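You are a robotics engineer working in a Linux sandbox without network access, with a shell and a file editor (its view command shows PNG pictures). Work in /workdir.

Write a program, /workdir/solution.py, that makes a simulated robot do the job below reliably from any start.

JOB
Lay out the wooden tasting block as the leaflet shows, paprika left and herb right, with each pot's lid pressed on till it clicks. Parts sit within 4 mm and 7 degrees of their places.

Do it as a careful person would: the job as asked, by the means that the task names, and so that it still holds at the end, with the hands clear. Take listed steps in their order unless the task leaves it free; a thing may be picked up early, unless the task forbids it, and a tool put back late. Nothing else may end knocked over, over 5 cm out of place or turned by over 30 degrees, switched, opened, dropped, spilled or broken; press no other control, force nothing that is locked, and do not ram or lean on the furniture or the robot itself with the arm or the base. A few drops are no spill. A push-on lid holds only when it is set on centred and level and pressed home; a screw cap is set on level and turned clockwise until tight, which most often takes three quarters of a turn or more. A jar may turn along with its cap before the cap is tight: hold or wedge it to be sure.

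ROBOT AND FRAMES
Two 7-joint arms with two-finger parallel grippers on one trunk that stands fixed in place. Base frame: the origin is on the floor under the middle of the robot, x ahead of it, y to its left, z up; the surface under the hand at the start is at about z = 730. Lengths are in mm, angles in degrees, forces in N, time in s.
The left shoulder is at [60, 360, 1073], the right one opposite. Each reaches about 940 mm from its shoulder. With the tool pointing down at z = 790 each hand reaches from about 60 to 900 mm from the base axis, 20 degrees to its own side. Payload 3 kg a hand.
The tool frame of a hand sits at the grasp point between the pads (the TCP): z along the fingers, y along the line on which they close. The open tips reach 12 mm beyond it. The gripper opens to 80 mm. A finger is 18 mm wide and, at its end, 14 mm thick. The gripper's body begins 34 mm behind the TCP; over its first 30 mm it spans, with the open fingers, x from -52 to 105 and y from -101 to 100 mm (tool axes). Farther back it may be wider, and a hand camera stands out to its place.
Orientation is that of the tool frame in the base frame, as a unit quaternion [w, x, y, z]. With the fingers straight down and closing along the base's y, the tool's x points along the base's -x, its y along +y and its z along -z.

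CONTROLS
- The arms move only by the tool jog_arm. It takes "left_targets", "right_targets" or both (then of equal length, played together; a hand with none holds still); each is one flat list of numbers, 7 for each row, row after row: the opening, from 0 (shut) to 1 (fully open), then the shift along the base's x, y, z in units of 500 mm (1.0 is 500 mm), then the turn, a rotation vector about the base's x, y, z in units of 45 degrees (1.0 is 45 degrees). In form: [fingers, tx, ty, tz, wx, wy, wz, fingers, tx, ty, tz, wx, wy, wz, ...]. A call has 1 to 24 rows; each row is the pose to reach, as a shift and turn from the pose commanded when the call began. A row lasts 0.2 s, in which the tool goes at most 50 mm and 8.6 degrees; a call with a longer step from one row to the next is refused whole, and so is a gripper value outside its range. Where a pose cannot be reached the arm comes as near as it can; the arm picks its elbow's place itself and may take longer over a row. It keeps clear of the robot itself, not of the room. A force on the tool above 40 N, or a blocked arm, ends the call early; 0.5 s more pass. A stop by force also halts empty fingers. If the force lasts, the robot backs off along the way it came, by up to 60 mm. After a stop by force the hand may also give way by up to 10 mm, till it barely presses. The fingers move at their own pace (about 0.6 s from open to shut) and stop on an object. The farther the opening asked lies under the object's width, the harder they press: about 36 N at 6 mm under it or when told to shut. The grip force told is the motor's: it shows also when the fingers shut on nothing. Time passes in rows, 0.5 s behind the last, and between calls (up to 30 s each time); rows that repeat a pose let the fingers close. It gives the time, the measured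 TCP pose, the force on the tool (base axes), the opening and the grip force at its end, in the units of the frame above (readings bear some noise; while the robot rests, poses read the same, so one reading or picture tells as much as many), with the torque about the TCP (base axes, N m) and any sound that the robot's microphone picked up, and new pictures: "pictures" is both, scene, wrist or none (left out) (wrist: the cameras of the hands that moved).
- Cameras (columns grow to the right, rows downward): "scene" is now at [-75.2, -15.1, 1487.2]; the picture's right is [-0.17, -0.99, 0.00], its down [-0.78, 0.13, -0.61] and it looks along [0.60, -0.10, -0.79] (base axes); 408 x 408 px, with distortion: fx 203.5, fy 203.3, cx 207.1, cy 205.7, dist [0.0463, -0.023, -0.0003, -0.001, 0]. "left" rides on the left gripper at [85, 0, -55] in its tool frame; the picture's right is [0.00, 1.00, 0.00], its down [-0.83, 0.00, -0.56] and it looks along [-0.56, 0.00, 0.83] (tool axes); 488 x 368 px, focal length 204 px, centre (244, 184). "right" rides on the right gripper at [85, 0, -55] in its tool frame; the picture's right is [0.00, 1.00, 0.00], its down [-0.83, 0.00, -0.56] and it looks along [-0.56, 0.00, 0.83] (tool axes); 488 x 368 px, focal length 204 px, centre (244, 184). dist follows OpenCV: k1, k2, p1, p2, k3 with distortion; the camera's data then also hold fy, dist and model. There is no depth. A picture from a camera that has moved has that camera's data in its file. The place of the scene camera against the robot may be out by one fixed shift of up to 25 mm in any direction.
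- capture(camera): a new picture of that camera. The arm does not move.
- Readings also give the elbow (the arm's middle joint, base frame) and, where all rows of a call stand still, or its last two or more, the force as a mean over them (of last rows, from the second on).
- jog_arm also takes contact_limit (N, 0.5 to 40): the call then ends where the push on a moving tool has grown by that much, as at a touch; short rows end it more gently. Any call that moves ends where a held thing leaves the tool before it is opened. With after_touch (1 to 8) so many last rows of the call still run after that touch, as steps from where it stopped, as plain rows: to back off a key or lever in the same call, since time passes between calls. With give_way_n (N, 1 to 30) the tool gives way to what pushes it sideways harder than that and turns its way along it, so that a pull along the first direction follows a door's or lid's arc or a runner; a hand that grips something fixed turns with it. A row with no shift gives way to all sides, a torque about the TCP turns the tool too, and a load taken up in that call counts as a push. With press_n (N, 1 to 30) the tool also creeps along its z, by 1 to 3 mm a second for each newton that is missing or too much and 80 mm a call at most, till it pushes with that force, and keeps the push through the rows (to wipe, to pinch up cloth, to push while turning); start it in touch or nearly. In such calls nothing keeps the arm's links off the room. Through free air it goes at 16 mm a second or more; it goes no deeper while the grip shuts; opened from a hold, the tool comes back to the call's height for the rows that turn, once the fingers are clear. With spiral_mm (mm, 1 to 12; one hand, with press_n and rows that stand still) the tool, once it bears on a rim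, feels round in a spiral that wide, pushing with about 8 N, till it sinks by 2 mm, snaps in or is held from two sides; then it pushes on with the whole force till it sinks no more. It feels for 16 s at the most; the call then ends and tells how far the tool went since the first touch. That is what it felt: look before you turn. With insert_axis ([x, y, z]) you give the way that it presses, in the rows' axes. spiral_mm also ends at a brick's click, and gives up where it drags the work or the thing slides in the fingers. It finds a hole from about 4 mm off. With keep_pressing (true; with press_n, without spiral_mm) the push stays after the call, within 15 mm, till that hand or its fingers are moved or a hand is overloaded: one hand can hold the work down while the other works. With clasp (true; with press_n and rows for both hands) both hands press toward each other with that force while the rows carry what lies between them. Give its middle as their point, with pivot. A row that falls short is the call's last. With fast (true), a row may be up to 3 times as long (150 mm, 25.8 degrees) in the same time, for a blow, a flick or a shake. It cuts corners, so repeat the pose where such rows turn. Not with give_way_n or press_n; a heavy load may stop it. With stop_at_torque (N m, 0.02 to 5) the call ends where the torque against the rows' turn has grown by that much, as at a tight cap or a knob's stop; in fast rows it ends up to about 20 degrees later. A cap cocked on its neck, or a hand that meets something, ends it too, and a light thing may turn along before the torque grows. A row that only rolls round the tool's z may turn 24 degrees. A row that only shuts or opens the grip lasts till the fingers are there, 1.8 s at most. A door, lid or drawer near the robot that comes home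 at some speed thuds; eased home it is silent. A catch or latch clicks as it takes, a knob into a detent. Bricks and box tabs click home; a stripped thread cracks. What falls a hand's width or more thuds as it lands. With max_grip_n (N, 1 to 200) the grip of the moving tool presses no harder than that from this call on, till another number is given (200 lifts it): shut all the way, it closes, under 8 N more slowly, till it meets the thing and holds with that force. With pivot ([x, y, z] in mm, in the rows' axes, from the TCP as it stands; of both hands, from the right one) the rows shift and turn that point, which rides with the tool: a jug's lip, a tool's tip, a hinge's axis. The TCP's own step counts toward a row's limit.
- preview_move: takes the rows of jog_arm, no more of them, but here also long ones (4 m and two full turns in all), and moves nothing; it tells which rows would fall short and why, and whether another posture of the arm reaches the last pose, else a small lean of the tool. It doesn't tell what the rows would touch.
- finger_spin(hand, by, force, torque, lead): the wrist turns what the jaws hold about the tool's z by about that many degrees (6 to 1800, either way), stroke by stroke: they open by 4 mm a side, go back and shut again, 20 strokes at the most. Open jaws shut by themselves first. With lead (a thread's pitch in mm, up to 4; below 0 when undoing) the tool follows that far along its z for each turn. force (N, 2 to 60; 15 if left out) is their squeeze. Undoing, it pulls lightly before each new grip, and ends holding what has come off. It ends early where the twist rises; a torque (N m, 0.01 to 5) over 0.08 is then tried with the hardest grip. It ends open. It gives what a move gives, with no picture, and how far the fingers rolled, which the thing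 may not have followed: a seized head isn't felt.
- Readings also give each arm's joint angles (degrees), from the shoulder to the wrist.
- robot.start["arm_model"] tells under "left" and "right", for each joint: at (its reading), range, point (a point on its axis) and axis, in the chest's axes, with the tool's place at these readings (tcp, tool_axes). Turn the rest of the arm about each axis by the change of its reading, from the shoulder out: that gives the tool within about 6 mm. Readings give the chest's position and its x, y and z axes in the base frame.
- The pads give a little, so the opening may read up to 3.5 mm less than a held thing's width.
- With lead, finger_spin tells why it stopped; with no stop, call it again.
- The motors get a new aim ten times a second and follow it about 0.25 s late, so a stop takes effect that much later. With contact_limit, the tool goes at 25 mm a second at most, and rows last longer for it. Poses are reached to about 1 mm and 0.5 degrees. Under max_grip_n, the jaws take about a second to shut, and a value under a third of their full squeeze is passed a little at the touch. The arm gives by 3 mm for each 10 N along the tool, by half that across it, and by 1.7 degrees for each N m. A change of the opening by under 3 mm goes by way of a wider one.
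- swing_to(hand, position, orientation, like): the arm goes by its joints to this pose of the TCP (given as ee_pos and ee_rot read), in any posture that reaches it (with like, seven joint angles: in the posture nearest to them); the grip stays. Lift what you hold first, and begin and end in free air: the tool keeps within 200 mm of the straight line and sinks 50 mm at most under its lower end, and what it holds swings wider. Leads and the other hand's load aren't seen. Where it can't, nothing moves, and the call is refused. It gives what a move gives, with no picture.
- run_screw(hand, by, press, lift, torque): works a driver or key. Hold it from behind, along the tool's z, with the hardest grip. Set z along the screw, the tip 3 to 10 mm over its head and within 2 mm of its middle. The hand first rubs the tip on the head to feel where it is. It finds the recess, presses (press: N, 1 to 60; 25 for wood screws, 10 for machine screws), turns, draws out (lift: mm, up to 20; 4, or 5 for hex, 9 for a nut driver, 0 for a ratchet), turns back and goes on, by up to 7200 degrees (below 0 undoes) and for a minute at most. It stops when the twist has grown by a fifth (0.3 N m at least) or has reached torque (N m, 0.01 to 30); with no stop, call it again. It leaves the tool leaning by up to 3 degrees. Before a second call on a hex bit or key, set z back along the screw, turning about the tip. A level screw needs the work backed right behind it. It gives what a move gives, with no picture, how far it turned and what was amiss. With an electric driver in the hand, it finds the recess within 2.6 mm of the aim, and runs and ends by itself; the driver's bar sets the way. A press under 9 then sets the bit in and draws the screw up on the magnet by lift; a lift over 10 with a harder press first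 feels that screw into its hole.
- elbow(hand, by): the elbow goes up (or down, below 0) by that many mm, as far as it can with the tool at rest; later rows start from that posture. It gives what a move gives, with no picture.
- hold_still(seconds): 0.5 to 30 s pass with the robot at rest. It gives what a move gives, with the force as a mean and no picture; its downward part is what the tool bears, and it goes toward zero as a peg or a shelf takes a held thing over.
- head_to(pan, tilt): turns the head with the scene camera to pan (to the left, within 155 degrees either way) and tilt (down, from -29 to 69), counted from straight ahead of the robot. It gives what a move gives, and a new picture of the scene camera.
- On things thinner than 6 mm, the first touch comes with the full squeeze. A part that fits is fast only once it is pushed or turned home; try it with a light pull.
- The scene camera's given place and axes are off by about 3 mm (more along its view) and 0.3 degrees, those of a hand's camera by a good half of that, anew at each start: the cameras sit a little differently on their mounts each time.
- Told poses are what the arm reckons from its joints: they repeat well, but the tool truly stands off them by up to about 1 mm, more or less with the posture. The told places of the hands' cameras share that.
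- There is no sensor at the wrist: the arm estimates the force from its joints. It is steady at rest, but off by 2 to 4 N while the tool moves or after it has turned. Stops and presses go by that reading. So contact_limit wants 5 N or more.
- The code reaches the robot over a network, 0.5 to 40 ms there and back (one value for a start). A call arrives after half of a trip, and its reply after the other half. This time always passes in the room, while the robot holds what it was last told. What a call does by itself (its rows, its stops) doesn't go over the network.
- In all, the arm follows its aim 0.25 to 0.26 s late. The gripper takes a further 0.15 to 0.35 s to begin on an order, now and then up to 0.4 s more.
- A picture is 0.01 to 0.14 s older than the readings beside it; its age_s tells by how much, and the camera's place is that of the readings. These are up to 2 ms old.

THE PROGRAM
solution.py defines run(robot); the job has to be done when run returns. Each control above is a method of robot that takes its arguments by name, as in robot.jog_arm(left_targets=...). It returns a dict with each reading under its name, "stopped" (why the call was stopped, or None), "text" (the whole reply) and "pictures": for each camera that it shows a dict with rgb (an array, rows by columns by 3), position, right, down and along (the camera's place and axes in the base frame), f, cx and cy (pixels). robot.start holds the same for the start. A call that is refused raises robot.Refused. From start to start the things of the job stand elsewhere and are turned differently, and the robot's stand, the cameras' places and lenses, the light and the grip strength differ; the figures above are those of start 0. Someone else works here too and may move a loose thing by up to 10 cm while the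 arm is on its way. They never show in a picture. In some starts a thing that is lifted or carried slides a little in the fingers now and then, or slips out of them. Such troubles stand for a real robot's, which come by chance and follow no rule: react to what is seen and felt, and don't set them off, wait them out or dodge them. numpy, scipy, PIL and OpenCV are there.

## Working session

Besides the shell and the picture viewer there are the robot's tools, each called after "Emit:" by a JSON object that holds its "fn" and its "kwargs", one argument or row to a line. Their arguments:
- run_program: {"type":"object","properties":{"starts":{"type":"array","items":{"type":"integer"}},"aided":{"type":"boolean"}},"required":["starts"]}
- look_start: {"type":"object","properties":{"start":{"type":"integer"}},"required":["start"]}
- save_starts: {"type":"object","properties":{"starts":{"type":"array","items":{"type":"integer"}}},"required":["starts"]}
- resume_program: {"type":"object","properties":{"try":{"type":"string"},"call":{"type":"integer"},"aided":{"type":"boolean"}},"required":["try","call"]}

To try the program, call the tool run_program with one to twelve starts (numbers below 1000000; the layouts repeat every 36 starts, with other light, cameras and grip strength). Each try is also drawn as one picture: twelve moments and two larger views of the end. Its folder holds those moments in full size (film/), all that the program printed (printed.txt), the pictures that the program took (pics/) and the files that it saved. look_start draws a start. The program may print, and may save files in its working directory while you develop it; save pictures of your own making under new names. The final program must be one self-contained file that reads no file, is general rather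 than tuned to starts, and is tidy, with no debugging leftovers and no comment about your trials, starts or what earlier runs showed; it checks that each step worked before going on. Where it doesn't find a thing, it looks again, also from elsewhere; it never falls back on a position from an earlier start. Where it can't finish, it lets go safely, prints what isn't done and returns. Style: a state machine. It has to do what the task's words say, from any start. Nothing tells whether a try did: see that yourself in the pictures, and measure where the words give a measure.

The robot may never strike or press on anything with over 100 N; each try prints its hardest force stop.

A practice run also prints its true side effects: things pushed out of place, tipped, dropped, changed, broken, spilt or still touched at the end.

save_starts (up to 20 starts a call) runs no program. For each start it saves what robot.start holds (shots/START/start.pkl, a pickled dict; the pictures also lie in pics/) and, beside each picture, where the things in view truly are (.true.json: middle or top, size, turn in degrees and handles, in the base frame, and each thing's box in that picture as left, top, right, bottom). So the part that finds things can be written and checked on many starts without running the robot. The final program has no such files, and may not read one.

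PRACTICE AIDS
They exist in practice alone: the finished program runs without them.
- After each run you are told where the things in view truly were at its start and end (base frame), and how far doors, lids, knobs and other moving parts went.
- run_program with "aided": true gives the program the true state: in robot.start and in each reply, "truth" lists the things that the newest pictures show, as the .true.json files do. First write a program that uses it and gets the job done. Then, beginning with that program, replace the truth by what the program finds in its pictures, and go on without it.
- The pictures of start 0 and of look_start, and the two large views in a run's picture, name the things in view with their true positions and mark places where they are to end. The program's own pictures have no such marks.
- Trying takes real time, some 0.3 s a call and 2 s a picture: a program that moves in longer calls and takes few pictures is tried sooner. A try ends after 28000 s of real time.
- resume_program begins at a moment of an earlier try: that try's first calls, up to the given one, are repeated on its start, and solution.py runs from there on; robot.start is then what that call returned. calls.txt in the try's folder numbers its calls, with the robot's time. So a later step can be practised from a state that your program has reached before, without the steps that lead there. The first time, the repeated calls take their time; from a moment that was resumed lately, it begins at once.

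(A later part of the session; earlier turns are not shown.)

```bash
cd /workdir; cat src/a_geometry.py src/b_motion.py
```

```text
"""Lay out the cracker tasting block as its leaflet shows.

Lengths are in mm and angles in degrees. A pose is a 4 x 4 matrix. A part's frame has its origin in the
middle of its foot; the frame of the block or of a holder has it in the middle of the top face, with x to
the right and y to the back as the leaflet draws them.
"""
from collections import Counter
from copy import copy
from dataclasses import dataclass, replace
from enum import Enum, auto
from itertools import product

import cv2
import numpy as np
from scipy.ndimage import gaussian_filter1d, maximum_filter, maximum_filter1d
from scipy.spatial.transform import Rotation

HANDS = ("left", "right")
FLAVOURS = ("paprika", "herb")

# ---------------------------------------------------------------------------------------------- the set

TABLE_Z, BOARD_Z = 730.0, 740.0
BOARD_SIZE = (720.0, 320.0)
BLOCK_SIZE = (260.0, 150.0, 24.0)
HOLDER_SIZE = (170.0, 75.0, 20.0)
THIN, ROUND = ("cracker", "sign", "spoon"), ("pot", "lid")

# Openings in the block's herb half (the paprika half mirrors it) and in a holder: x, y, width, length.
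BLOCK_OPENINGS = {"cracker": [(22, 35, 4.6, 56.6), (48, 35, 4.6, 56.6), (74, 35, 4.6, 56.6)],
                  "sign": [(108, 35, 15.2, 5.2)], "pot": [(45, -38, 45.7, 45.7)], "spoon": [(104, -38, 9.2, 9.2)]}
HOLDER_OPENINGS = {"cracker": [(-67, 0, 4.6, 56.6), (-39, 0, 4.6, 56.6), (-11, 0, 4.6, 56.6)],
                   "sign": [(34, 18, 15.2, 5.2)], "spoon": [(67, -18, 9.2, 9.2)]}
POT_HEIGHT = 38.0
# How deep a part goes into the block or a holder, and a lid on to its pot.
DEPTH = {"block": 18.0, "holder": 16.0, "pot": 7.0}

# The leaflet's steps after the first, which is the block itself.
STEPS = [("cracker", "paprika"), ("cracker", "herb"), ("sign", "paprika"), ("sign", "herb"), ("pot", "paprika"),
         ("pot", "herb"), ("lid", "paprika"), ("lid", "herb"), ("spoon", "paprika"), ("spoon", "herb")]


# ---------------------------------------------------------------------------------------------- poses

def turn(axis, angle):
    pose = np.eye(4)
    pose[:3, :3] = Rotation.from_euler(axis, angle, degrees=True).as_matrix()
    return pose


def shift(x=0.0, y=0.0, z=0.0):
    pose = np.eye(4)
    pose[:3, 3] = x, y, z
    return pose


def planar(x, y, z, yaw):
    return shift(x, y, z) @ turn("z", yaw)


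def inverse(pose):
    return np.linalg.inv(pose)


def apply(pose, points):
    return np.asarray(points, float) @ pose[:3, :3].T + pose[:3, 3]


def unit(vectors):
    return vectors / np.maximum(np.linalg.norm(vectors, axis=-1, keepdims=True), 1e-9)


def wrap(angle):
    return (angle + 180.0) % 360.0 - 180.0


def yaw_of(pose):
    return np.degrees(np.arctan2(pose[1, 0], pose[0, 0]))


def rotation_between(start, end):
    return Rotation.from_matrix(end[:3, :3] @ start[:3, :3].T).as_rotvec(degrees=True)


def lean_of(pose):
    return np.degrees(np.arccos(np.clip(pose[2, 2], -1, 1)))


def distance(a, b):
    return float(np.linalg.norm(a[:3, 3] - b[:3, 3]))


def tool_pose(position, yaw=0.0, tilt=0.0, bank=0.0):
    """Fingers down, with the camera behind them when facing along yaw; tilt swings the tips ahead, bank aside."""
    return shift(*position) @ turn("ZXY", [yaw, bank, 180.0 - tilt])


def tool_angles(pose):
    yaw, bank, pitch = Rotation.from_matrix(pose[:3, :3]).as_euler("ZXY", degrees=True)
    return yaw, wrap(180.0 - pitch), bank


def box_points(low, high, spacing=5.0):
    """Points on the faces of a box."""
    axes = [np.linspace(a, b, int(np.ceil((b - a) / spacing)) + 1) for a, b in zip(low, high)]
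    grid = np.stack(np.meshgrid(*axes, indexing="ij"), -1).reshape(-1, 3)
    return grid[(np.isclose(grid, low) | np.isclose(grid, high)).any(1)]


def cylinder_points(radius, low, high, spacing=4.0):
    angles = np.linspace(0, 2 * np.pi, max(8, int(2 * np.pi * radius / spacing)), endpoint=False)
    ring = np.c_[np.cos(angles), np.sin(angles), np.zeros_like(angles)] * radius
    return np.vstack([ring + [0, 0, z] for z in np.linspace(low, high, int((high - low) / spacing) + 2)])


def leaflet_points():
    """The leaflet's leaning face, in the frame of the board that it stands behind."""
    across, up = np.meshgrid(np.linspace(-215, 215, 44), np.linspace(0, 1, 31))
    return np.c_[across.ravel(), 174 + 135 * up.ravel(), -10 + 268 * up.ravel()]


def slab_box(size):
    return (-size[0] / 2, -size[1] / 2, -size[2]), (size[0] / 2, size[1] / 2, 0)


# Each kind of thing as boxes (low and high corner), and as the points that a hand must keep clear of.
BOXES = {"board": [], "block": [slab_box(BLOCK_SIZE)], "holder": [slab_box(HOLDER_SIZE)],
         "cracker": [((-1.6, -27, 0), (1.6, 27, 67))],
         "sign": [((-7, -2, 0), (7, 2, 40)), ((-21, -2, 40), (21, 2, 64))],
         "spoon": [((-4, -4, 0), (4, 4, 58)), ((-10.5, -4, 60), (10.5, 3, 76)), ((-4, -4, 76), (4, 0, 82))],
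         "pot": [((-20, -20, 0), (20, 20, 38))], "lid": [((-24, -24, 0), (24, 24, 12))]}
SHAPES = {"cracker": [((-1.4, -23, 0.5), (1.4, 23, 5)), ((-1.4, -26.5, 5), (1.4, 26.5, 62)), ((-1.4, -23, 62), (1.4, 23, 66.5))],
          "sign": BOXES["sign"],
          "spoon": [((-3.2, -3.2, 0), (3.2, 3.2, 58)), ((-9, -2.5, 58), (9, 2.5, 77)), ((-5, -2, 77), (5, 2, 82))]}
POINTS = {"board": leaflet_points(), "pot": cylinder_points(22, 0, 38), "lid": cylinder_points(25.5, 0, 12),
          **{kind: box_points(*BOXES[kind][0], 7.0) for kind in ("block", "holder")},
          **{kind: np.vstack([box_points(*box, 4.0) for box in BOXES[kind]]) for kind in THIN}}


# ---------------------------------------------------------------------------------------------- the arms

def gripper_boxes(opening):
    """The hand as boxes in the tool frame: low corners, high corners, and how many of them are fingers."""
    half = opening / 2
    fingers = [((-9.5, half, -8), (9.5, half + 14.5, 12)), ((-10, half + 6, -12), (10, half + 17.5, -8)),
               ((-11, half + 8, -17), (11, half + 21, -12)), ((-13, half + 9, -34), (13, half + 27, -17))]
    fingers += [((a[0], -b[1], a[2]), (b[0], -a[1], b[2])) for a, b in fingers]
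    body = [((-19, -102, -52), (19, 102, -34)), ((-31, -105, -125), (31, 105, -50)),
            ((72, -19, -86), (108, 19, -46)), ((25, -9, -102), (80, 9, -64)), ((-54, -19, -88), (-28, 19, -42)),
            ((-75, -75, -270), (75, 75, -115))]
    low, high = np.array(fingers + body, float).transpose(1, 0, 2)
    return low, high, len(fingers)


def gripper_points(opening):
    low, high, count = gripper_boxes(opening)
    return np.vstack([box_points(*box, 6.0 if i < count else 15.0) for i, box in enumerate(zip(low, high))])


def box_gaps(points, low, high):
    """The distance from each box to the nearest point."""
    if not len(points):
        return np.full(len(low), np.inf)
    outside = np.maximum(low[:, None] - points, points - high[:, None])
    return (np.linalg.norm(np.maximum(outside, 0), axis=2) + np.minimum(outside.max(2), 0)).min(1)


def gripper_gaps(pose, opening, points, floor=-np.inf):
    """The room that the fingers and the body of a hand leave to the points, and the body to the floor."""
    low, high, count = gripper_boxes(opening)
    local = apply(inverse(pose), points)
    gaps = box_gaps(local[(np.abs(local[:, :2]) < 140).all(1) & (local[:, 2] < 45)], low, high)
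    up = pose[2, :3]
    lowest = pose[2, 3] + np.minimum(low * up, high * up).sum(1)
    return gaps[:count].min(), min(gaps[count:].min(), lowest[count:].min() - floor)


class Kinematics:
    """One arm's joints. Postures keep the elbow swung inward, away from the walls and shelves."""

    SWIVEL = 22.0

    def __init__(self, model, chest):
        self.rest = np.array(model["at"], float)
        self.limits = np.array(model["range"], float)
        self.points = apply(chest, model["point"])
        self.axes = unit(np.array(model["axis"], float) @ chest[:3, :3].T)
        self.tool = shift(*apply(chest, model["tcp"]))
        self.tool[:3, :3] = chest[:3, :3] @ Rotation.from_matrix(np.array(model["tool_axes"]).T).as_matrix()
        self.shoulder = self.points[0]
        self.inward = -np.sign(self.shoulder[1])
        self.solved = {}
        wrist = self.points[4] - self.tool[:3, 3]
        self.wrist_back = -wrist @ self.tool[:3, 2]
        self.wrist_aside = np.sqrt(wrist @ wrist - self.wrist_back ** 2)
        self.span = np.linalg.norm(self.points[3] - self.shoulder) + np.linalg.norm(self.points[4] - self.points[3])

    def spare_reach(self, pose):
        """How far the arm is from being fully stretched at this pose."""
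        direction = pose[:3, 2]
        home = self.shoulder - pose[:3, 3] + self.wrist_back * direction
        return self.span - np.linalg.norm(home - self.wrist_aside * unit(home - (home @ direction) * direction))

    def drawn_in(self, pose):
        """A pose, moved toward the shoulder as far as it takes to reach it with a bent elbow."""
        return shift(*unit(self.shoulder - pose[:3, 3])[:2] * 1.2 * max(0.0, 20 - self.spare_reach(pose))) @ pose

    def forward(self, joints):
        """The tool's pose, and each joint's point and axis."""
        turns = Rotation.from_rotvec(self.axes * (joints - self.rest)[:, None], degrees=True).as_matrix()
        chain, link = np.eye(4), np.eye(4)
        points, axes = np.empty((7, 3)), np.empty((7, 3))
        for i, (point, rotation) in enumerate(zip(self.points, turns)):
            points[i], axes[i] = chain[:3, :3] @ point + chain[:3, 3], chain[:3, :3] @ self.axes[i]
            link[:3, :3], link[:3, 3] = rotation, point - rotation @ point
            chain = chain @ link
        return chain @ self.tool, points, axes

    def elbow_axes(self, wrist):
        along = unit(wrist - self.shoulder)
        side = unit(np.cross([0, 0, 1.0], along))
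        return side * self.inward, np.cross(along, side)

    def swivel(self, joints):
        _, points, _ = self.forward(joints)
        side, up = self.elbow_axes(points[4])
        return np.degrees(np.arctan2((points[3] - self.shoulder) @ side, (points[3] - self.shoulder) @ up))

    def solve(self, pose):
        """Joint angles for a pose, or None where it is out of reach."""
        key = tuple(np.round(np.r_[pose[:3, 3], 100 * pose[:3, 2]]))
        if key not in self.solved:
            self.solved[key] = self.aim(pose[:3, 3], pose[:3, 2])
        if self.solved[key] is None:
            return None
        joints = self.solved[key].copy()
        reached, _, axes = self.forward(joints)
        middle = self.limits[6].mean()
        joints[6] = middle + wrap(joints[6] + rotation_between(reached, pose) @ axes[6] - middle)
        return joints

    def aim(self, position, direction):
        """The first six joints bring the fingers to a position and direction; the last only rolls them."""
        ahead = position - self.shoulder
        bearing = np.degrees(np.arctan2(ahead[1] * self.inward, ahead[0]))
        joints = np.array([bearing + 35, 40, -40, 100, 25, 55, 0], float)
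        swivel = np.radians(self.SWIVEL)
        for _ in range(40):
            pose, points, axes = self.forward(joints)
            side, up = self.elbow_axes(points[4])
            normal = side * np.cos(swivel) - up * np.sin(swivel)
            error = np.r_[(position - pose[:3, 3]) / 300, direction - pose[:3, 2],
                          (self.shoulder - points[3]) @ normal / 300]
            if np.abs(error).max() < 5e-4:
                return joints if joints[3] > 30 else None
            share = (points[3] - self.shoulder) @ (points[4] - self.shoulder) / np.sum((points[4] - self.shoulder) ** 2)
            moves = np.cross(axes, points[3] - points) * (np.arange(7) < 3)[:, None]
            moves -= share * np.cross(axes, points[4] - points) * (np.arange(7) < 4)[:, None]
            jacobian = np.c_[np.cross(axes, pose[:3, 3] - points) / 300, np.cross(axes, pose[:3, 2]),
                             moves @ normal / 300][:6].T
            step = np.degrees(np.linalg.solve(jacobian.T @ jacobian + 1e-5 * np.eye(6), jacobian.T @ error))
            joints[:6] += step * min(1.0, 20.0 / np.abs(step).max())
        return None

    def slack(self, joints):
        return np.minimum(joints - self.limits[:, 0], self.limits[:, 1] - joints).min()

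    def wrist_gap(self, pose, points):
        """The room that the wrist's housing, a drum round the sixth axis, leaves to the points."""
        _, centres, axes = self.forward(self.solve(pose))
        offsets = points - centres[4]
        return np.linalg.norm(offsets - np.outer((offsets @ axes[5]).clip(-90, 10), axes[5]), axis=1).min() - 54

    def strain(self, pose):
        """What a pose costs: nothing when it is easy, more near a limit, infinity when out of reach."""
        joints = self.solve(pose) if self.spare_reach(pose) > 3 else None
        if joints is None:
            return np.inf
        slack = self.slack(joints)
        if slack < 10 or joints[3] < 39:
            return np.inf
        return max(0.0, 25 - slack) * 0.6 + max(0.0, 58 - joints[3]) * 0.8
from a_geometry import *

PARKING = {"left": (400.0, 500.0, 910.0), "right": (400.0, -500.0, 910.0)}


class Setback(Exception):
    """A step did not work out as planned."""


class Refusal(Setback):
    """The robot refused a call, and nothing moved."""


class Body:
    """The robot and its newest readings."""

    def __init__(self, robot):
        self.robot = robot
        self.reading = robot.start
        self.clicks = 0
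        chest = shift(*robot.start["chest position"])
        chest[:3, :3] = Rotation.from_matrix(np.array(robot.start["chest axes"]).T).as_matrix()
        self.arms = {name: Arm(self, name, Kinematics(robot.start["arm_model"][name], chest)) for name in HANDS}

    def call(self, control, **arguments):
        try:
            reply = getattr(self.robot, control)(**arguments)
        except self.robot.Refused as refusal:
            raise Refusal(f"{control} was refused: {refusal}") from refusal
        self.reading = {**self.reading, **reply}
        self.clicks += "snap" in str(reply.get("heard"))
        return reply


class Arm:
    """An arm with its hand. The bias corrects the places that it tells, the mount those of its camera."""

    TRAVEL_Z = 910.0

    def __init__(self, body, name, kinematics):
        self.body, self.name, self.kinematics = body, name, kinematics
        self.bias, self.mount = np.eye(4), np.eye(4)
        self.asked_opening = 80.0
        self.aim = self.pose
        self.parking = tool_pose(PARKING[name])

    @property
    def pose(self):
        w, x, y, z = self.body.reading[self.name + "_ee_rot"]
        pose = shift(*self.body.reading[self.name + "_ee_pos"])
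        pose[:3, :3] = Rotation.from_quat([x, y, z, w]).as_matrix()
        return self.bias @ pose

    @property
    def joints(self):
        return np.array(self.body.reading[self.name + "_joint angles"], float)

    @property
    def opening(self):
        return self.body.reading[self.name + "_opening"]

    @property
    def parked(self):
        return distance(self.pose, self.parking) < 10

    def correct(self, bias, mount):
        self.bias, self.aim, self.mount = bias @ self.bias, bias @ self.aim, self.mount @ mount

    def jog(self, poses, **options):
        """Pass through the poses, one a row, in one call. Rows count from the pose last asked for."""
        start, rows = self.aim, []
        for pose in poses:
            rows += [self.asked_opening / 80, *(pose[:3, 3] - start[:3, 3]) / 500, *rotation_between(start, pose) / 45]
        reply = self.body.call("jog_arm", **{self.name + "_targets": [float(v) for v in rows]}, **options)
        if "on the row's line" in (reply["stopped"] or ""):
            along = unit(poses[-1][:3, 3] - start[:3, 3])
            self.aim = shift(*along * (along @ (self.pose[:3, 3] - start[:3, 3]))) @ start
        else:
            self.aim = self.pose if reply["stopped"] or "press_n" in options else poses[-1]
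        return reply

    def line(self, goal, step=25.0, **options):
        """Go straight to a nearby pose; the reply tells whether the move was stopped."""
        start = self.aim
        spin = rotation_between(start, goal)
        count = min(23, int(max(distance(start, goal) / step, np.linalg.norm(spin) / 6)) + 1)
        poses = []
        for share in np.linspace(0, 1, count + 1)[1:]:
            pose = shift(*(start[:3, 3] + share * (goal[:3, 3] - start[:3, 3])))
            pose[:3, :3] = Rotation.from_rotvec(share * spin, degrees=True).as_matrix() @ start[:3, :3]
            poses.append(pose)
        return self.jog(poses + poses[-1:], **options)

    def go(self, goal, step=25.0, **options):
        """Go straight to a nearby pose through free air."""
        for _ in range(2):
            reply = self.line(goal, step, **options)
            if reply["stopped"]:
                raise Setback(f"the {self.name} hand was stopped: {reply['stopped']}")
            if distance(self.pose, goal) < 3:
                return
            self.aim = self.pose
        raise Setback(f"the {self.name} hand fell short")

    def touch(self, goal, force, step=2.5):
        """Go down to a pose, and a little beyond, till the hand bears on something; gives the height left."""
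        reply = self.line(shift(z=-6 - 0.4 * (force - 8)) @ goal, step, contact_limit=force)
        if "left the tool" in (reply["stopped"] or ""):
            raise Setback(f"the {self.name} hand lost its hold")
        return self.pose[2, 3] - goal[2, 3]

    def rise(self, height, step=20.0):
        if self.aim[2, 3] < height - 3:
            self.go(shift(z=height - self.aim[2, 3]) @ self.aim, step)

    def set_opening(self, opening, **options):
        self.asked_opening = opening
        return self.jog([self.aim], **options)

    def swing(self, joints, pose=None):
        pose = self.kinematics.forward(joints)[0] if pose is None else pose
        x, y, z, w = Rotation.from_matrix(pose[:3, :3]).as_quat()
        reply = self.body.call("swing_to", hand=self.name, position=(inverse(self.bias) @ pose)[:3, 3].tolist(),
                               orientation=[float(v) for v in (w, x, y, z)], like=[float(v) for v in joints])
        self.aim = self.pose if reply["stopped"] else pose
        if reply["stopped"]:
            raise Setback(f"the {self.name} arm was stopped: {reply['stopped']}")

    def unfold(self):
        """From any posture to one with the elbow ahead and inward, which all later moves keep."""
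        x, y, z = self.aim[:3, 3]
        if abs(y) > 510:
            self.go(shift(480 - x, 300 * np.sign(y) - y, max(0.0, 960 - z)) @ self.aim)
        self.swing(np.array([15.0 if self.name == "right" else 0.0, 12, 0, 104, 0, 64, 15]))
        self.swing(self.kinematics.solve(self.pose), self.pose)

    def route(self, goal):
        """Poses on the straight way to the goal, turning the way that the wrist allows, and their joint angles."""
        joints = self.kinematics.solve(goal)
        if joints is None:
            raise Setback(f"the {self.name} hand cannot reach that far")
        first, last = (np.r_[pose[:3, 3], tool_angles(pose)] for pose in (self.pose, goal))
        roll = (joints[6] - self.joints[6]) * np.sign(self.kinematics.forward(joints)[2][6, 2])
        last[3] += 360 * round((first[3] + roll - last[3]) / 360)
        poses = [self.kinematics.drawn_in(tool_pose(key[:3], *key[3:])) for key in np.linspace(first, last, 9)[1:-1]]
        return [(pose, self.kinematics.solve(pose)) for pose in poses] + [(goal, joints)]

    def keeps_to(self, way):
        """Whether one swing to the end of a way stays close to all of it."""
        end = way[-1][1]
        for share, (pose, _) in zip(np.linspace(0, 1, len(way) + 1)[1:], way[:-1]):
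            passed = self.kinematics.forward(self.joints + share * (end - self.joints))[0]
            if distance(passed, pose) > 45 or passed[2, 3] < pose[2, 3] - 10 or passed[:3, 2] @ pose[:3, 2] < 0.99:
                return False
        return True

    def follow(self, way):
        while way:
            stops = [i for i, (_, joints) in enumerate(way[:-1])
                     if joints is not None and self.kinematics.slack(joints) > 4 and joints[3] > 45] + [len(way) - 1]
            stop = max((i for i in stops if self.keeps_to(way[:i + 1])), default=stops[0])
            self.swing(way[stop][1], way[stop][0])
            way = way[stop + 1:]

    def travel(self, goal):
        """Up to a height that clears everything, then across to the goal, which lies at least that high."""
        self.rise(self.TRAVEL_Z)
        try:
            self.follow(self.route(goal))
        except Refusal:
            self.unfold()
            self.follow(self.route(goal))

    def above(self, pose):
        return shift(z=max(0.0, self.TRAVEL_Z - pose[2, 3])) @ pose

    def vantages(self, target, height=925.0):
        """Three poses at one point, as nearly over a target as the arm reaches, that see it from three sides."""
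        ahead = target[:2, 3] - self.kinematics.shoulder[:2]
        bearing = np.degrees(np.arctan2(ahead[1], ahead[0]))
        for back in range(15, 600, 15):
            x, y = target[:2, 3] - back * unit(ahead)
            poses = [tool_pose((x, y, height), bearing + side) for side in (-65, 0, 65)]
            if all(self.kinematics.strain(pose) < 8 for pose in poses):
                return poses
        raise Setback(f"the {self.name} hand cannot look there")
```

```bash
cd /workdir; cat src/c_plan.py
```

```text
from e_scene import *

# Per kind: the height of the grasp point over the foot, and the part's width between the pads there.
GRASP_HEIGHT = {"cracker": 59.0, "sign": 56.0, "spoon": 60.0, "pot": 33.0, "lid": 13.5}
GRASP_WIDTH = {"cracker": 3.2, "sign": 4.0, "spoon": 8.0, "pot": 44.0, "lid": 50.5}
# The yaws at which the fingers close on a thin part's faces.
FACE_YAWS = {"cracker": (90, 270), "sign": (0, 180), "spoon": (0, 180)}
# Where a thin part can be pinched as it lies: the point, the part's axis along which the fingers close, the width.
PINCHES = {
    "cracker": [((0, y, z), 0, 3.2) for y in (-18, 0, 18) for z in (10, 18, 33, 49, 57)]
    + [((0, 0, z), 1, 54.0) for z in (12, 18, 33, 49, 55)] + [((0, y, 33.5), 2, 67.0) for y in (-13, 0, 13)],
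    "sign": [((0, 0, z), axis, width) for z in (11, 18, 25) for axis, width in ((0, 14.0), (1, 4.0))]
    + [((x, 0, 52), 1, 4.0) for x in (-13, 0, 13)] + [((0, 0, 52), 0, 42.0), ((0, 0, 32), 2, 64.0)],
    "spoon": [((0, 0, z), axis, 8.0) for z in (12, 20, 30, 44) for axis in (0, 1)] + [((0, 0, 69), 0, 20.0)],
}
MEETING_POINT = (520.0, 0.0, 970.0)


@dataclass(eq=False)
class Place:
    """Where a part is to stand, in the frame of the thing that takes it (the board, to set it down a while)."""
    kind: str
    flavour: str | None
    carrier: Thing
    local: np.ndarray

    @property
    def pose(self):
        return self.carrier.pose @ self.local

    @property
    def depth(self):
        return DEPTH.get(self.carrier.kind, 0.0)

    def takes(self, part):
        return part.kind == self.kind and (part.flavour == self.flavour or None in (part.flavour, self.flavour))


def leaflet_places(scene):
    """The places of all parts, in the leaflet's order."""
    places = []
    for kind, flavour in STEPS:
        if kind == "lid":
            pot = next(pot for pot in scene.all("pot") if pot.flavour == flavour)
            places.append(Place(kind, flavour, pot, shift(z=POT_HEIGHT - DEPTH["pot"])))
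        else:
            side = -1 if flavour == "paprika" else 1
            places += [Place(kind, flavour, scene.block, shift(side * x, y, -DEPTH["block"]))
                       for x, y, *_ in BLOCK_OPENINGS[kind]]
    return places


@dataclass
class Grasp:
    """The tool's pose in a part's frame, the part's width between the pads, and what the grasp's oddness costs.
    The fingers come wider open by room, and may stop short by slack. Only a plain grasp can put a part in."""
    pose: np.ndarray
    width: float
    cost: float
    plain: bool = True
    room: float = 0.0
    slack: float = 3.5

    @property
    def open_to_take(self):
        return min(80.0, self.width + min(14.0, 3 * self.width) + self.room)

    @property
    def open_to_leave(self):
        return self.width + min(8.0, 2 * self.width)


@dataclass
class Transfer:
    """One hand takes a part to a place, and spins it on the way."""
    cost: float
    arm: Arm = None
    part: Thing = None
    place: Place = None
    grasp: Grasp = None
    spin: float = 0.0

    @property
    def take(self):
        return self.part.pose @ self.grasp.pose

    @property
    def put(self):
        return self.place.pose @ turn("z", self.spin) @ self.grasp.pose

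    @property
    def holding(self):
        return max(1.0, self.grasp.width - 5) < self.arm.opening < self.grasp.width + 2.3


def lifted(pose, height):
    """A tool's pose, moved up in the plane of its pads."""
    return shift(*height * unit(UP - pose[2, 1] * pose[:3, 1])) @ pose


def plain_grasps(kind):
    """Ways to hold an upright part, the plainest first."""
    found, height, width = [], GRASP_HEIGHT[kind], GRASP_WIDTH[kind]
    if kind in ROUND:
        for tilt in (0, 8, -8, 16, -16, 24, -24, 32, -32, 40, -40, 46, -46, 52, -52):
            lean = np.radians(abs(tilt))
            tips = 12 * np.cos(lean) + 9.5 * np.sin(lean) - 12 if kind == "lid" else 0.0
            offsets = [(0, 0), (4, 0)] + [(0, 6)] * (abs(tilt) > 30) + [(4, 6), (5, 9)] * (kind == "pot" and abs(tilt) > 35)
            for up, back in offsets:
                pose = tool_pose((-back * np.sign(tilt), 0, height + tips + up), 0, tilt)
                found.append(Grasp(pose, width, abs(tilt) + 2 * up + 1.5 * back))
    else:
        asides = {"cracker": (0, 12, -12), "sign": (0, 9, -9), "spoon": (0,)}[kind]
        for yaw, tilt, up, aside in product(FACE_YAWS[kind], (0, 8, -8, 16, -16, 23, -23, 30, -30, 36, -36), (0, 4, 8), asides):
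            pose = turn("z", yaw) @ tool_pose((aside, 0, height + up), 0, tilt)
            found.append(Grasp(pose, width, abs(tilt) + 1.5 * up + abs(aside)))
    return sorted(found, key=lambda grasp: grasp.cost)


def takeover_grasps(kind):
    """Ways to take a thin part from the other hand: by its top, or else by its side or foot, to pass it back."""
    side = 18 * (kind == "cracker")
    tops = [(abs(tilt) + 2 * up, (0, 0, GRASP_HEIGHT[kind] + up), tilt) for tilt in (0, 16, -16, 30, -30) for up in (0, 5)]
    others = [(90, (-side, 0, 13), 90), (100, (0, 0, 8), 180), (110, (-side, 0, 10), 125), (120, (side, 0, 10), -125),
              (130, (-side, 0, 33), 90), (160, (-side, 0, 56), 90), (170, (side, 0, 56), -90)]
    return [Grasp(turn("z", yaw) @ tool_pose(point, 0, tilt), GRASP_WIDTH[kind], cost, abs(tilt) < 90, room=16)
            for cost, point, tilt in tops + others for yaw in FACE_YAWS[kind]]


GRASPS = {kind: plain_grasps(kind) for kind in THIN + ROUND}
TAKEOVERS = {kind: takeover_grasps(kind) for kind in THIN}


def pose_cost(arm, pose, opening, obstacles):
    """What it costs to bring the tool down to a pose; infinity where it would not get there untouched."""
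    if arm.kinematics.spare_reach(pose) < 3:
        return np.inf
    fingers, body = gripper_gaps(pose, opening, obstacles, BOARD_Z)
    if fingers < 2 or body < 4:
        return np.inf
    strain = arm.kinematics.strain(pose)
    if strain < np.inf and lean_of(pose) < 155:
        body = min(body, arm.kinematics.wrist_gap(pose, obstacles))
    return np.inf if body < 4 else max(0.0, 4 - fingers) * 2 + max(0.0, 14 - body) * 1.5 + strain


def best_spin(arm, grasp, pose, spins, opening, obstacles):
    """The cheapest of some spins (None for any) that make no difference to a part at a pose, and its cost."""
    ahead = np.degrees(np.arctan2(*(pose[:2, 3] - arm.kinematics.shoulder[:2])[::-1]))
    stride = 5 if lean_of(grasp.pose) < 145 else 15
    spins = spins or [(0.0, ahead - tool_angles(pose @ grasp.pose)[0] + spin) for spin in range(0, 360, stride)]
    best = np.inf, None
    options = [(extra + 0.02 * abs(wrap(tool_angles(pose @ turn("z", spin) @ grasp.pose)[0] - ahead)), spin)
               for extra, spin in spins]
    for extra, spin in sorted(options):
        if extra < best[0]:
            cost = extra + pose_cost(arm, pose @ turn("z", spin) @ grasp.pose, opening, obstacles)
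            if cost < best[0]:
                best = cost, spin
    return best


def near(points, pose):
    return points[np.linalg.norm(points[:, :2] - pose[:2, 3], axis=1) < 330]


def spins_to_take(part):
    """A round part may be taken from any side, but a leaning one only by its two level sides."""
    if part.kind in THIN:
        return [(0.0, 0)]
    downhill = np.degrees(np.arctan2(part.pose[2, 1], part.pose[2, 0]))
    return None if lean_of(part.pose) < 8 else [(0.0, downhill), (0.0, downhill + 180)]


def spins_to_leave(kind):
    return None if kind in ROUND else [(0.0, 0)] + [(40.0, 180)] * (kind == "cracker")


def plan_direct(arms, part, place, obstacles, limit=np.inf):
    """The cheapest way to take a part to a place in one go; one without an arm if none is under the limit."""
    at_start, at_goal = near(obstacles, part.pose), near(obstacles, place.pose)
    best = Transfer(limit)
    for grasp, arm in product(GRASPS[part.kind], arms):
        cost = grasp.cost + 3 * arm.parked
        if cost < best.cost:
            taking, first = best_spin(arm, grasp, part.pose, spins_to_take(part), grasp.open_to_take, at_start)
            if cost + taking < best.cost:
                leaving, last = best_spin(arm, grasp, place.pose, spins_to_leave(part.kind), grasp.open_to_leave, at_goal)
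                if cost + taking + leaving < best.cost:
                    spun = replace(grasp, pose=turn("z", first) @ grasp.pose)
                    best = Transfer(cost + taking + leaving, arm, part, place, spun, last - first)
    return best


def plan_onward(transfers, places, obstacles):
    """The way to the first of some places that a part reaches with the hand and grasp of any of some transfers."""
    for place, transfer in product(places, transfers):
        cost, spin = best_spin(transfer.arm, transfer.grasp, place.pose, spins_to_leave(place.kind),
                               transfer.grasp.open_to_leave, near(obstacles, place.pose))
        if cost < np.inf:
            return replace(transfer, cost=cost, place=place, spin=spin)
    return None


def pinches(part):
    """Ways to pinch a thin part from above as it lies, each with the pose to which the tool must be free to go.
    From there it feels its way on, so that the tips find the surface under a flat part."""
    for point, axis, width in PINCHES[part.kind]:
        closing = part.pose[:3, axis]
        level = width > 5 and abs(closing[2]) < min(0.75, 10 / width)
        yaw, bank = np.degrees([np.arctan2(-closing[0], closing[1]), 0.0 if level else np.arcsin(closing[2])])
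        for side, tilt, short, room in product((1, -1), (0, 14, -14, 28, -28, 42, -42), (0, 5, 9, 13, 17), (8, 0)):
            if abs(bank) < 50:
                tool = tool_pose(apply(part.pose, point), yaw + 90 * (1 - side), tilt, side * bank)
                cost = 0.6 * abs(tilt) + 0.5 * abs(bank) + short - room
                grasp = inverse(part.pose) @ tool @ shift(z=-min(short, 4))
                yield Grasp(grasp, width, cost, False, room, max(short, 4)), tool @ shift(z=-short)


def takeovers(kind, grasp):
    """The grasps with which the other hand keeps clear of one that holds a part."""
    hand = apply(grasp.pose, gripper_points(grasp.open_to_leave))
    return (other for other in TAKEOVERS[kind] if other.pose[:3, 2] @ grasp.pose[:3, 2] < 0.5
            and min(gripper_gaps(other.pose, other.open_to_take, hand)) > 6)


def plan_pinch(arms, part, place, obstacles, limit):
    """The cheapest way to pick a thin part up as it lies, for the other hand to take it over."""
    obstacles, own, best = near(obstacles, part.pose), apply(part.pose, POINTS[part.kind]), Transfer(limit)
    for grasp, free in sorted(pinches(part), key=lambda item: item[0].cost):
        if grasp.cost + 60 >= best.cost:
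            break
        path = (lifted(part.pose @ grasp.pose, height) for height in (0, 12, 24, 36))
        if (all(min(gripper_gaps(pose, grasp.open_to_take, own)) > 2.5 for pose in path)
                and gripper_gaps(free, grasp.width, obstacles)[0] > 0.5):
            for arm in arms:
                cost = grasp.cost + 60 + pose_cost(arm, free, grasp.open_to_take, obstacles)
                following = next(takeovers(part.kind, grasp), None) if cost < best.cost else None
                if following and cost + following.cost / 2 < best.cost:
                    best = Transfer(cost + following.cost / 2, arm, part, place, grasp)
    return best


def meeting_pose(*transfers):
    """A pose of a part in free air at which two hands, each from its own side, hold it with ease."""
    turns = Rotation.from_quat(np.random.default_rng(0).normal(size=(6000, 4))).as_matrix()
    awkwardness = 0.0
    for transfer in transfers:
        tools = turns @ transfer.grasp.pose[:3, :3]
        awkwardness += (np.abs(tools[:, 2, 1]) > 0.8) - tools[:, :, 2] @ [0.25, 0.8 * transfer.arm.kinematics.inward, -0.55]
    for rotation in turns[np.argsort(awkwardness)[:200]]:
        pose = shift(*MEETING_POINT)
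        pose[:3, :3] = rotation
        if all(transfer.arm.kinematics.strain(pose @ transfer.grasp.pose @ shift(z=-back)) < 5
               for transfer in transfers for back in (0, 90)):
            return pose
    raise Setback("the hands cannot meet")


def plan_takeover(transfer, arm, places, obstacles):
    """How another hand takes a part over: so that it can put it in one of some places, or else can pass it back."""
    options = [replace(transfer, arm=arm, grasp=grasp) for grasp in takeovers(transfer.part.kind, transfer.grasp)]
    return (plan_onward([option for option in options if option.grasp.plain], places, obstacles)
            or next((option for option in options if not option.grasp.plain), None))


def resting_places(scene, arms, part):
    """Free spots for a round part on the board and just before it, first those that both hands reach best."""
    obstacles = scene.obstacles(part)
    spots = [shift(x, y) for x, y, _ in patch(BOARD_SIZE[0] - 80, BOARD_SIZE[1] - 70, 0, 35)]
    spots += [shift(x, -BOARD_SIZE[1] / 2 - 50, TABLE_Z - BOARD_Z) for x in np.linspace(-280, 280, 9)]
    places = [Place(part.kind, part.flavour, scene.board, spot) for spot in spots]
    places = [place for place in places if np.linalg.norm(obstacles[:, :2] - place.pose[:2, 3], axis=1).min() > 42]
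    return sorted(places, key=lambda place: -min(arm.kinematics.spare_reach(tool_pose(place.pose[:3, 3])) for arm in arms))


def plan(scene, arms, part, place):
    """The next transfer that brings a part to its place: straight there, or by way of a rest or the other hand."""
    obstacles = scene.obstacles(part)
    if part.astray:
        floor = patch(170, 170, 0, 4) + part.middle[:3, 3]
        obstacles = np.vstack([obstacles, np.c_[floor[:, :2], scene.ground(floor, part)]])
    upright = lean_of(part.pose) < (50 if part.kind in THIN else 8)
    best = plan_direct(arms, part, place, obstacles) if upright else Transfer(np.inf)
    if part.astray:
        pinch = plan_pinch(arms, part, place, obstacles, best.cost)
        best = pinch if pinch.arm else best
    if part.kind in ROUND and best.cost > 45:
        for rest in resting_places(scene, arms, part)[:16]:
            onward = plan_direct(arms, Thing(part.kind, part.flavour, rest.pose), place, obstacles, best.cost - 25)
            if onward.arm:
                first = plan_direct(arms, part, rest, obstacles, 2 * (best.cost - 25 - onward.cost))
                if first.arm:
                    best = replace(first, cost=first.cost / 2 + 25 + onward.cost)
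    return best
```

```bash
cd /workdir; cat src/e_scene.py
```

```text
from b_motion import *
from d_vision import *


def patch(width, length, z, spacing):
    xs, ys = (np.linspace(-side / 2, side / 2, int(side / spacing) + 1) for side in (width, length))
    return np.stack(np.meshgrid(xs, ys, z), -1).reshape(-1, 3)


# Points at which a thing has its own tint, which is its flavour where no other is named.
SKIN = {"board": patch(680, 280, 0, 30), "block": patch(245, 135, 0, 15), "holder": patch(160, 65, 0, 10),
        "pot": patch(24, 24, POT_HEIGHT, 4), "lid": np.vstack([cylinder_points(r, 10, 10) for r in (8, 15, 22)]),
        "cracker": np.vstack([patch(0, 48, 66, 2), *(patch(0, 52, z, 52) for z in range(36, 64, 4))]),
        "sign": POINTS["sign"][::2], "spoon": POINTS["spoon"][::2]}
TINT = {"board": "white", "block": "wood", "holder": "dark", "spoon": "wood"}
TABLE_AREA = (380.0, -650.0), (1000.0, 400.0)
MAY_LEAN = (6.0, 6.0, 6.0, 15.0, 15.0, 3.0)


@dataclass(eq=False)
class Thing:
    """A thing, with its pose in the frame of what carries it: another thing, a hand, or nothing."""
    kind: str
    flavour: str | None
    local: np.ndarray
    carrier: object = None
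    lost: bool = False
    clicked: bool = False

    def __str__(self):
        return f"{self.flavour or ''} {self.kind}".strip()

    @property
    def pose(self):
        return self.local if self.carrier is None else self.carrier.pose @ self.local

    def set_pose(self, pose):
        self.local = pose if self.carrier is None else inverse(self.carrier.pose) @ pose

    def put_on(self, carrier, local):
        self.carrier, self.local = carrier, local

    @property
    def held(self):
        return isinstance(self.carrier, Arm)

    @property
    def astray(self):
        """Whether this is a thin part that is neither seated nor held."""
        return self.kind in THIN and self.carrier is None

    @property
    def middle(self):
        return self.pose @ shift(z=35 * (self.kind in THIN))

    @property
    def tint(self):
        return TINT.get(self.kind, self.flavour)

    @property
    def looks(self):
        return LOOKS[self.kind, self.flavour]

    @property
    def solids(self):
        margin = 2.5 * (self.kind in THIN + ROUND)
        return [(self.pose, np.array(low) - margin, np.array(high) + margin) for low, high in BOXES[self.kind]]


def area_around(pose, reach):
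    return pose[:2, 3] - reach, pose[:2, 3] + reach


def top_kept(thing, pose):
    """A cracker looks the same both ways up. Its top is taken to be its higher end or, where it lies flat,
    the end that is farther from where its foot was."""
    if thing.kind != "cracker":
        return pose
    ends = pose, pose @ shift(z=BOXES["cracker"][0][1][2]) @ turn("x", 180)
    if abs(pose[2, 2]) > 0.45:
        return min(ends, key=lean_of)
    return min(ends, key=lambda end: np.linalg.norm((end - thing.pose)[:2, 3]))


class Scene:
    """What is known of the things on the table."""

    def __init__(self):
        self.things = []
        self.board = self.block = None

    def all(self, kind):
        return [thing for thing in self.things if thing.kind == kind]

    def others(self, *left_out):
        return [thing for thing in self.things if not (thing.lost or thing.held or thing in left_out)]

    def solids(self, thing):
        """What may hide a thing."""
        below = [thing.carrier] if thing.kind == "lid" else []
        return [solid for other in self.others(thing, *below) for solid in other.solids]

    def obstacles(self, *left_out):
        return np.vstack([apply(thing.pose, POINTS[thing.kind]) for thing in self.others(*left_out)])

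    @property
    def board_solid(self):
        return self.board.pose, *slab_box((*BOARD_SIZE, BOARD_Z - TABLE_Z))

    def ground(self, points, *left_out):
        """The height of the highest thing at each point, as seen from above."""
        heights = np.full(points.shape[:-1], TABLE_Z)
        for pose, low, high in [self.board_solid] + [solid for thing in self.others(*left_out) for solid in thing.solids]:
            if lean_of(pose) < 20:
                x, y = np.moveaxis((points[..., :2] - pose[:2, 3]) @ pose[:2, :2], -1, 0)
                over = (low[0] < x) & (x < high[0]) & (low[1] < y) & (y < high[1])
                heights = np.maximum(heights, over * (pose[2, 3] + high[2]))
        return heights

    def inside_board(self, pose):
        """How far a place lies inside the board's edge."""
        return (np.array(BOARD_SIZE) / 2 - np.abs(apply(inverse(self.board.pose), pose[:3, 3])[:2])).min()

    def share(self, thing, views, tint=None):
        """The share of a thing that has the right tint, of all that is in sight and not before its like."""
        tint = tint or thing.tint
        if tint is None:
            return max(self.share(thing, views, flavour) for flavour in FLAVOURS)
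        points, matches = apply(thing.pose, SKIN[thing.kind]), []
        alike = [solid for other in self.others(thing) if other.tint == tint and other.kind in THIN + ROUND
                 for solid in other.solids] if thing.kind in THIN else []
        for view in views:
            seen = view.sees(points, self.solids(thing)) & view.sees(points + 90 * unit(points - view.eye), alike)
            matches += list(view.tint_gaps(points[seen], tint) < 2.5)
        return np.mean(matches) if len(matches) >= 10 else 0.0

    def try_at(self, thing, pose, views):
        """Fit a thing near a pose and leave it there; gives the fit, and the share of it that has the right tint."""
        thing.set_pose(pose)
        solids = self.solids(thing)
        best = fit(thing.looks, pose, views, solids, MAY_LEAN if lean_of(pose) > 5 else ON_LEVEL)
        if thing.kind == "lid" and thing.carrier is None and best.support < 0.8:
            leaning = fit(thing.looks, best.pose, views, solids, MAY_LEAN, reaches=(8, 6, 4, 3, 2, 1.5, 1.5))
            best = leaning if leaning.support > best.support + 0.15 and leaning.pose[2, 3] > TABLE_Z - 3 else best
        thing.set_pose(best.pose)
        return best, self.share(thing, views) * (best.count >= 15)

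    def measure(self, thing, views):
        """Refine the pose of a thing that should be about where it was; tells whether it is."""
        before = thing.pose
        least_support, most_doubt = (0.4, 2.5) if thing.kind in ROUND else (0.5, 1.0)
        for recent in (views, views[-1:])[:len(views)]:
            found, share = self.try_at(thing, before, recent)
            if share > 0.35 and min(found.support, found.last_support) > least_support and found.doubt < most_doubt:
                return True
        thing.set_pose(before)
        return False

    def confirm(self, thing, views):
        """Whether a thing is where it is thought to be."""
        return self.share(thing, views) > 0.25 if thing.kind in THIN or thing.clicked else self.measure(thing, views)

    def stances(self, thing, pose):
        """The poses that a thing may have where it shows from above."""
        if thing.kind in ROUND:
            inside = self.inside_board(pose)
            return [pose] * int(inside > -30) + [shift(z=TABLE_Z - BOARD_Z) @ pose] * int(-130 < inside < -15)
        if thing.kind == "board":
            return [pose if pose[0, 1] > 0 else pose @ turn("z", 180)]
        return [pose, pose @ turn("z", 180)]

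    def find(self, thing, views, area):
        """Look for a thing, with what it carries, anywhere in an area; tells whether it was found."""
        before, rated = thing.local, []
        load = [part for part in self.others() if part.carrier is thing]
        foot = {"block": BOARD_Z + BLOCK_SIZE[2], "holder": BOARD_Z + HOLDER_SIZE[2]}.get(thing.kind, BOARD_Z)
        taken = [other.pose for other in self.others(thing) if other.kind in (thing.kind, *ROUND) and other.carrier is None]
        for pose in search(thing.looks, views, foot, area, 2 if thing.kind in ("board", "block") else 8):
            if all(distance(pose, other) > 35 for other in taken):
                for stance in self.stances(thing, pose):
                    found, share = self.try_at(thing, stance, views)
                    agreement = found.support * share
                    if load and agreement > 0.2:
                        agreement *= np.sqrt(np.mean([self.share(part, views) for part in load]))
                    rated.append((agreement, thing.local))
        agreement, local = max(rated, key=lambda item: item[0], default=(0, None))
        thing.lost = agreement < {"board": 0.2, "lid": 0.55, "pot": 0.3}.get(thing.kind, 0.4)
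        thing.local = before if thing.lost else local
        return not thing.lost

    def find_thin(self, thing, views, places, area):
        """Look for a thin part, seated at one of some places or lying anyhow; it is left at the best guess."""
        table = shift(z=TABLE_Z), *slab_box((4000, 4000, 10))
        alike = [solid for other in self.others(thing) if other.tint == thing.tint for solid in other.solids]
        silhouettes = Silhouettes(thing.kind, thing.tint, views, [table, self.board_solid, *self.solids(thing)],
                                  alike + [table] * (thing.tint == "wood"), self.ground)
        pose, quality = silhouettes.search(area, [place.pose for place in places])
        seat = next((place for place in places if np.allclose(place.pose, pose)), None)
        thing.put_on(*((seat.carrier, seat.local) if seat else (None, top_kept(thing, pose))))
        thing.lost = not (self.confirm(thing, views) if seat else quality > 0.35)
        return not thing.lost

    def find_again(self, thing, views, places, area):
        """Look for a lost thing at the places where it may be seated, and anywhere in an area."""
        if thing.kind in THIN:
            return self.find_thin(thing, views, places, area)
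        last = thing.pose
        for place in places:
            thing.put_on(place.carrier, place.local)
            if self.confirm(thing, views):
                thing.lost = False
                return True
        thing.put_on(None, last)
        return self.find(thing, views, area)

    def add(self, kind, flavour, views):
        """Look for one more thing of the set; a holder comes full, and its parts' tints tell their flavours."""
        thing = Thing(kind, flavour, np.eye(4))
        parts = [Thing(part, None, shift(x, y, -DEPTH[kind]), thing)
                 for part, openings in HOLDER_OPENINGS.items() for x, y, *_ in openings if kind == "holder"]
        self.things += [thing, *parts]
        self.find(thing, views, TABLE_AREA)
        for part in parts:
            if part.kind != "spoon" and not thing.lost:
                part.flavour = max(FLAVOURS, key=lambda tint: self.share(part, views, tint))
            part.lost = thing.lost or self.share(part, views) < 0.25
        return thing

    def find_block(self, views):
        self.things = []
        self.block = self.add("block", None, views)
        return not self.block.lost

    def take_stock(self, views):
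        """Look for everything else; tells whether the set is complete."""
        self.things = [self.block]
        self.board = self.add("board", None, views)
        for kind, flavours in (("holder", (None, None)), ("lid", FLAVOURS), ("pot", FLAVOURS)):
            for flavour in flavours:
                self.add(kind, flavour, views)
        found = Counter((thing.kind, thing.flavour) for thing in self.others())
        return not self.board.lost and all(
            found[kind, flavour] == (3 if kind == "cracker" else 1)
            for kind, flavour in STEPS if kind != "spoon") and found["spoon", None] == 2
```

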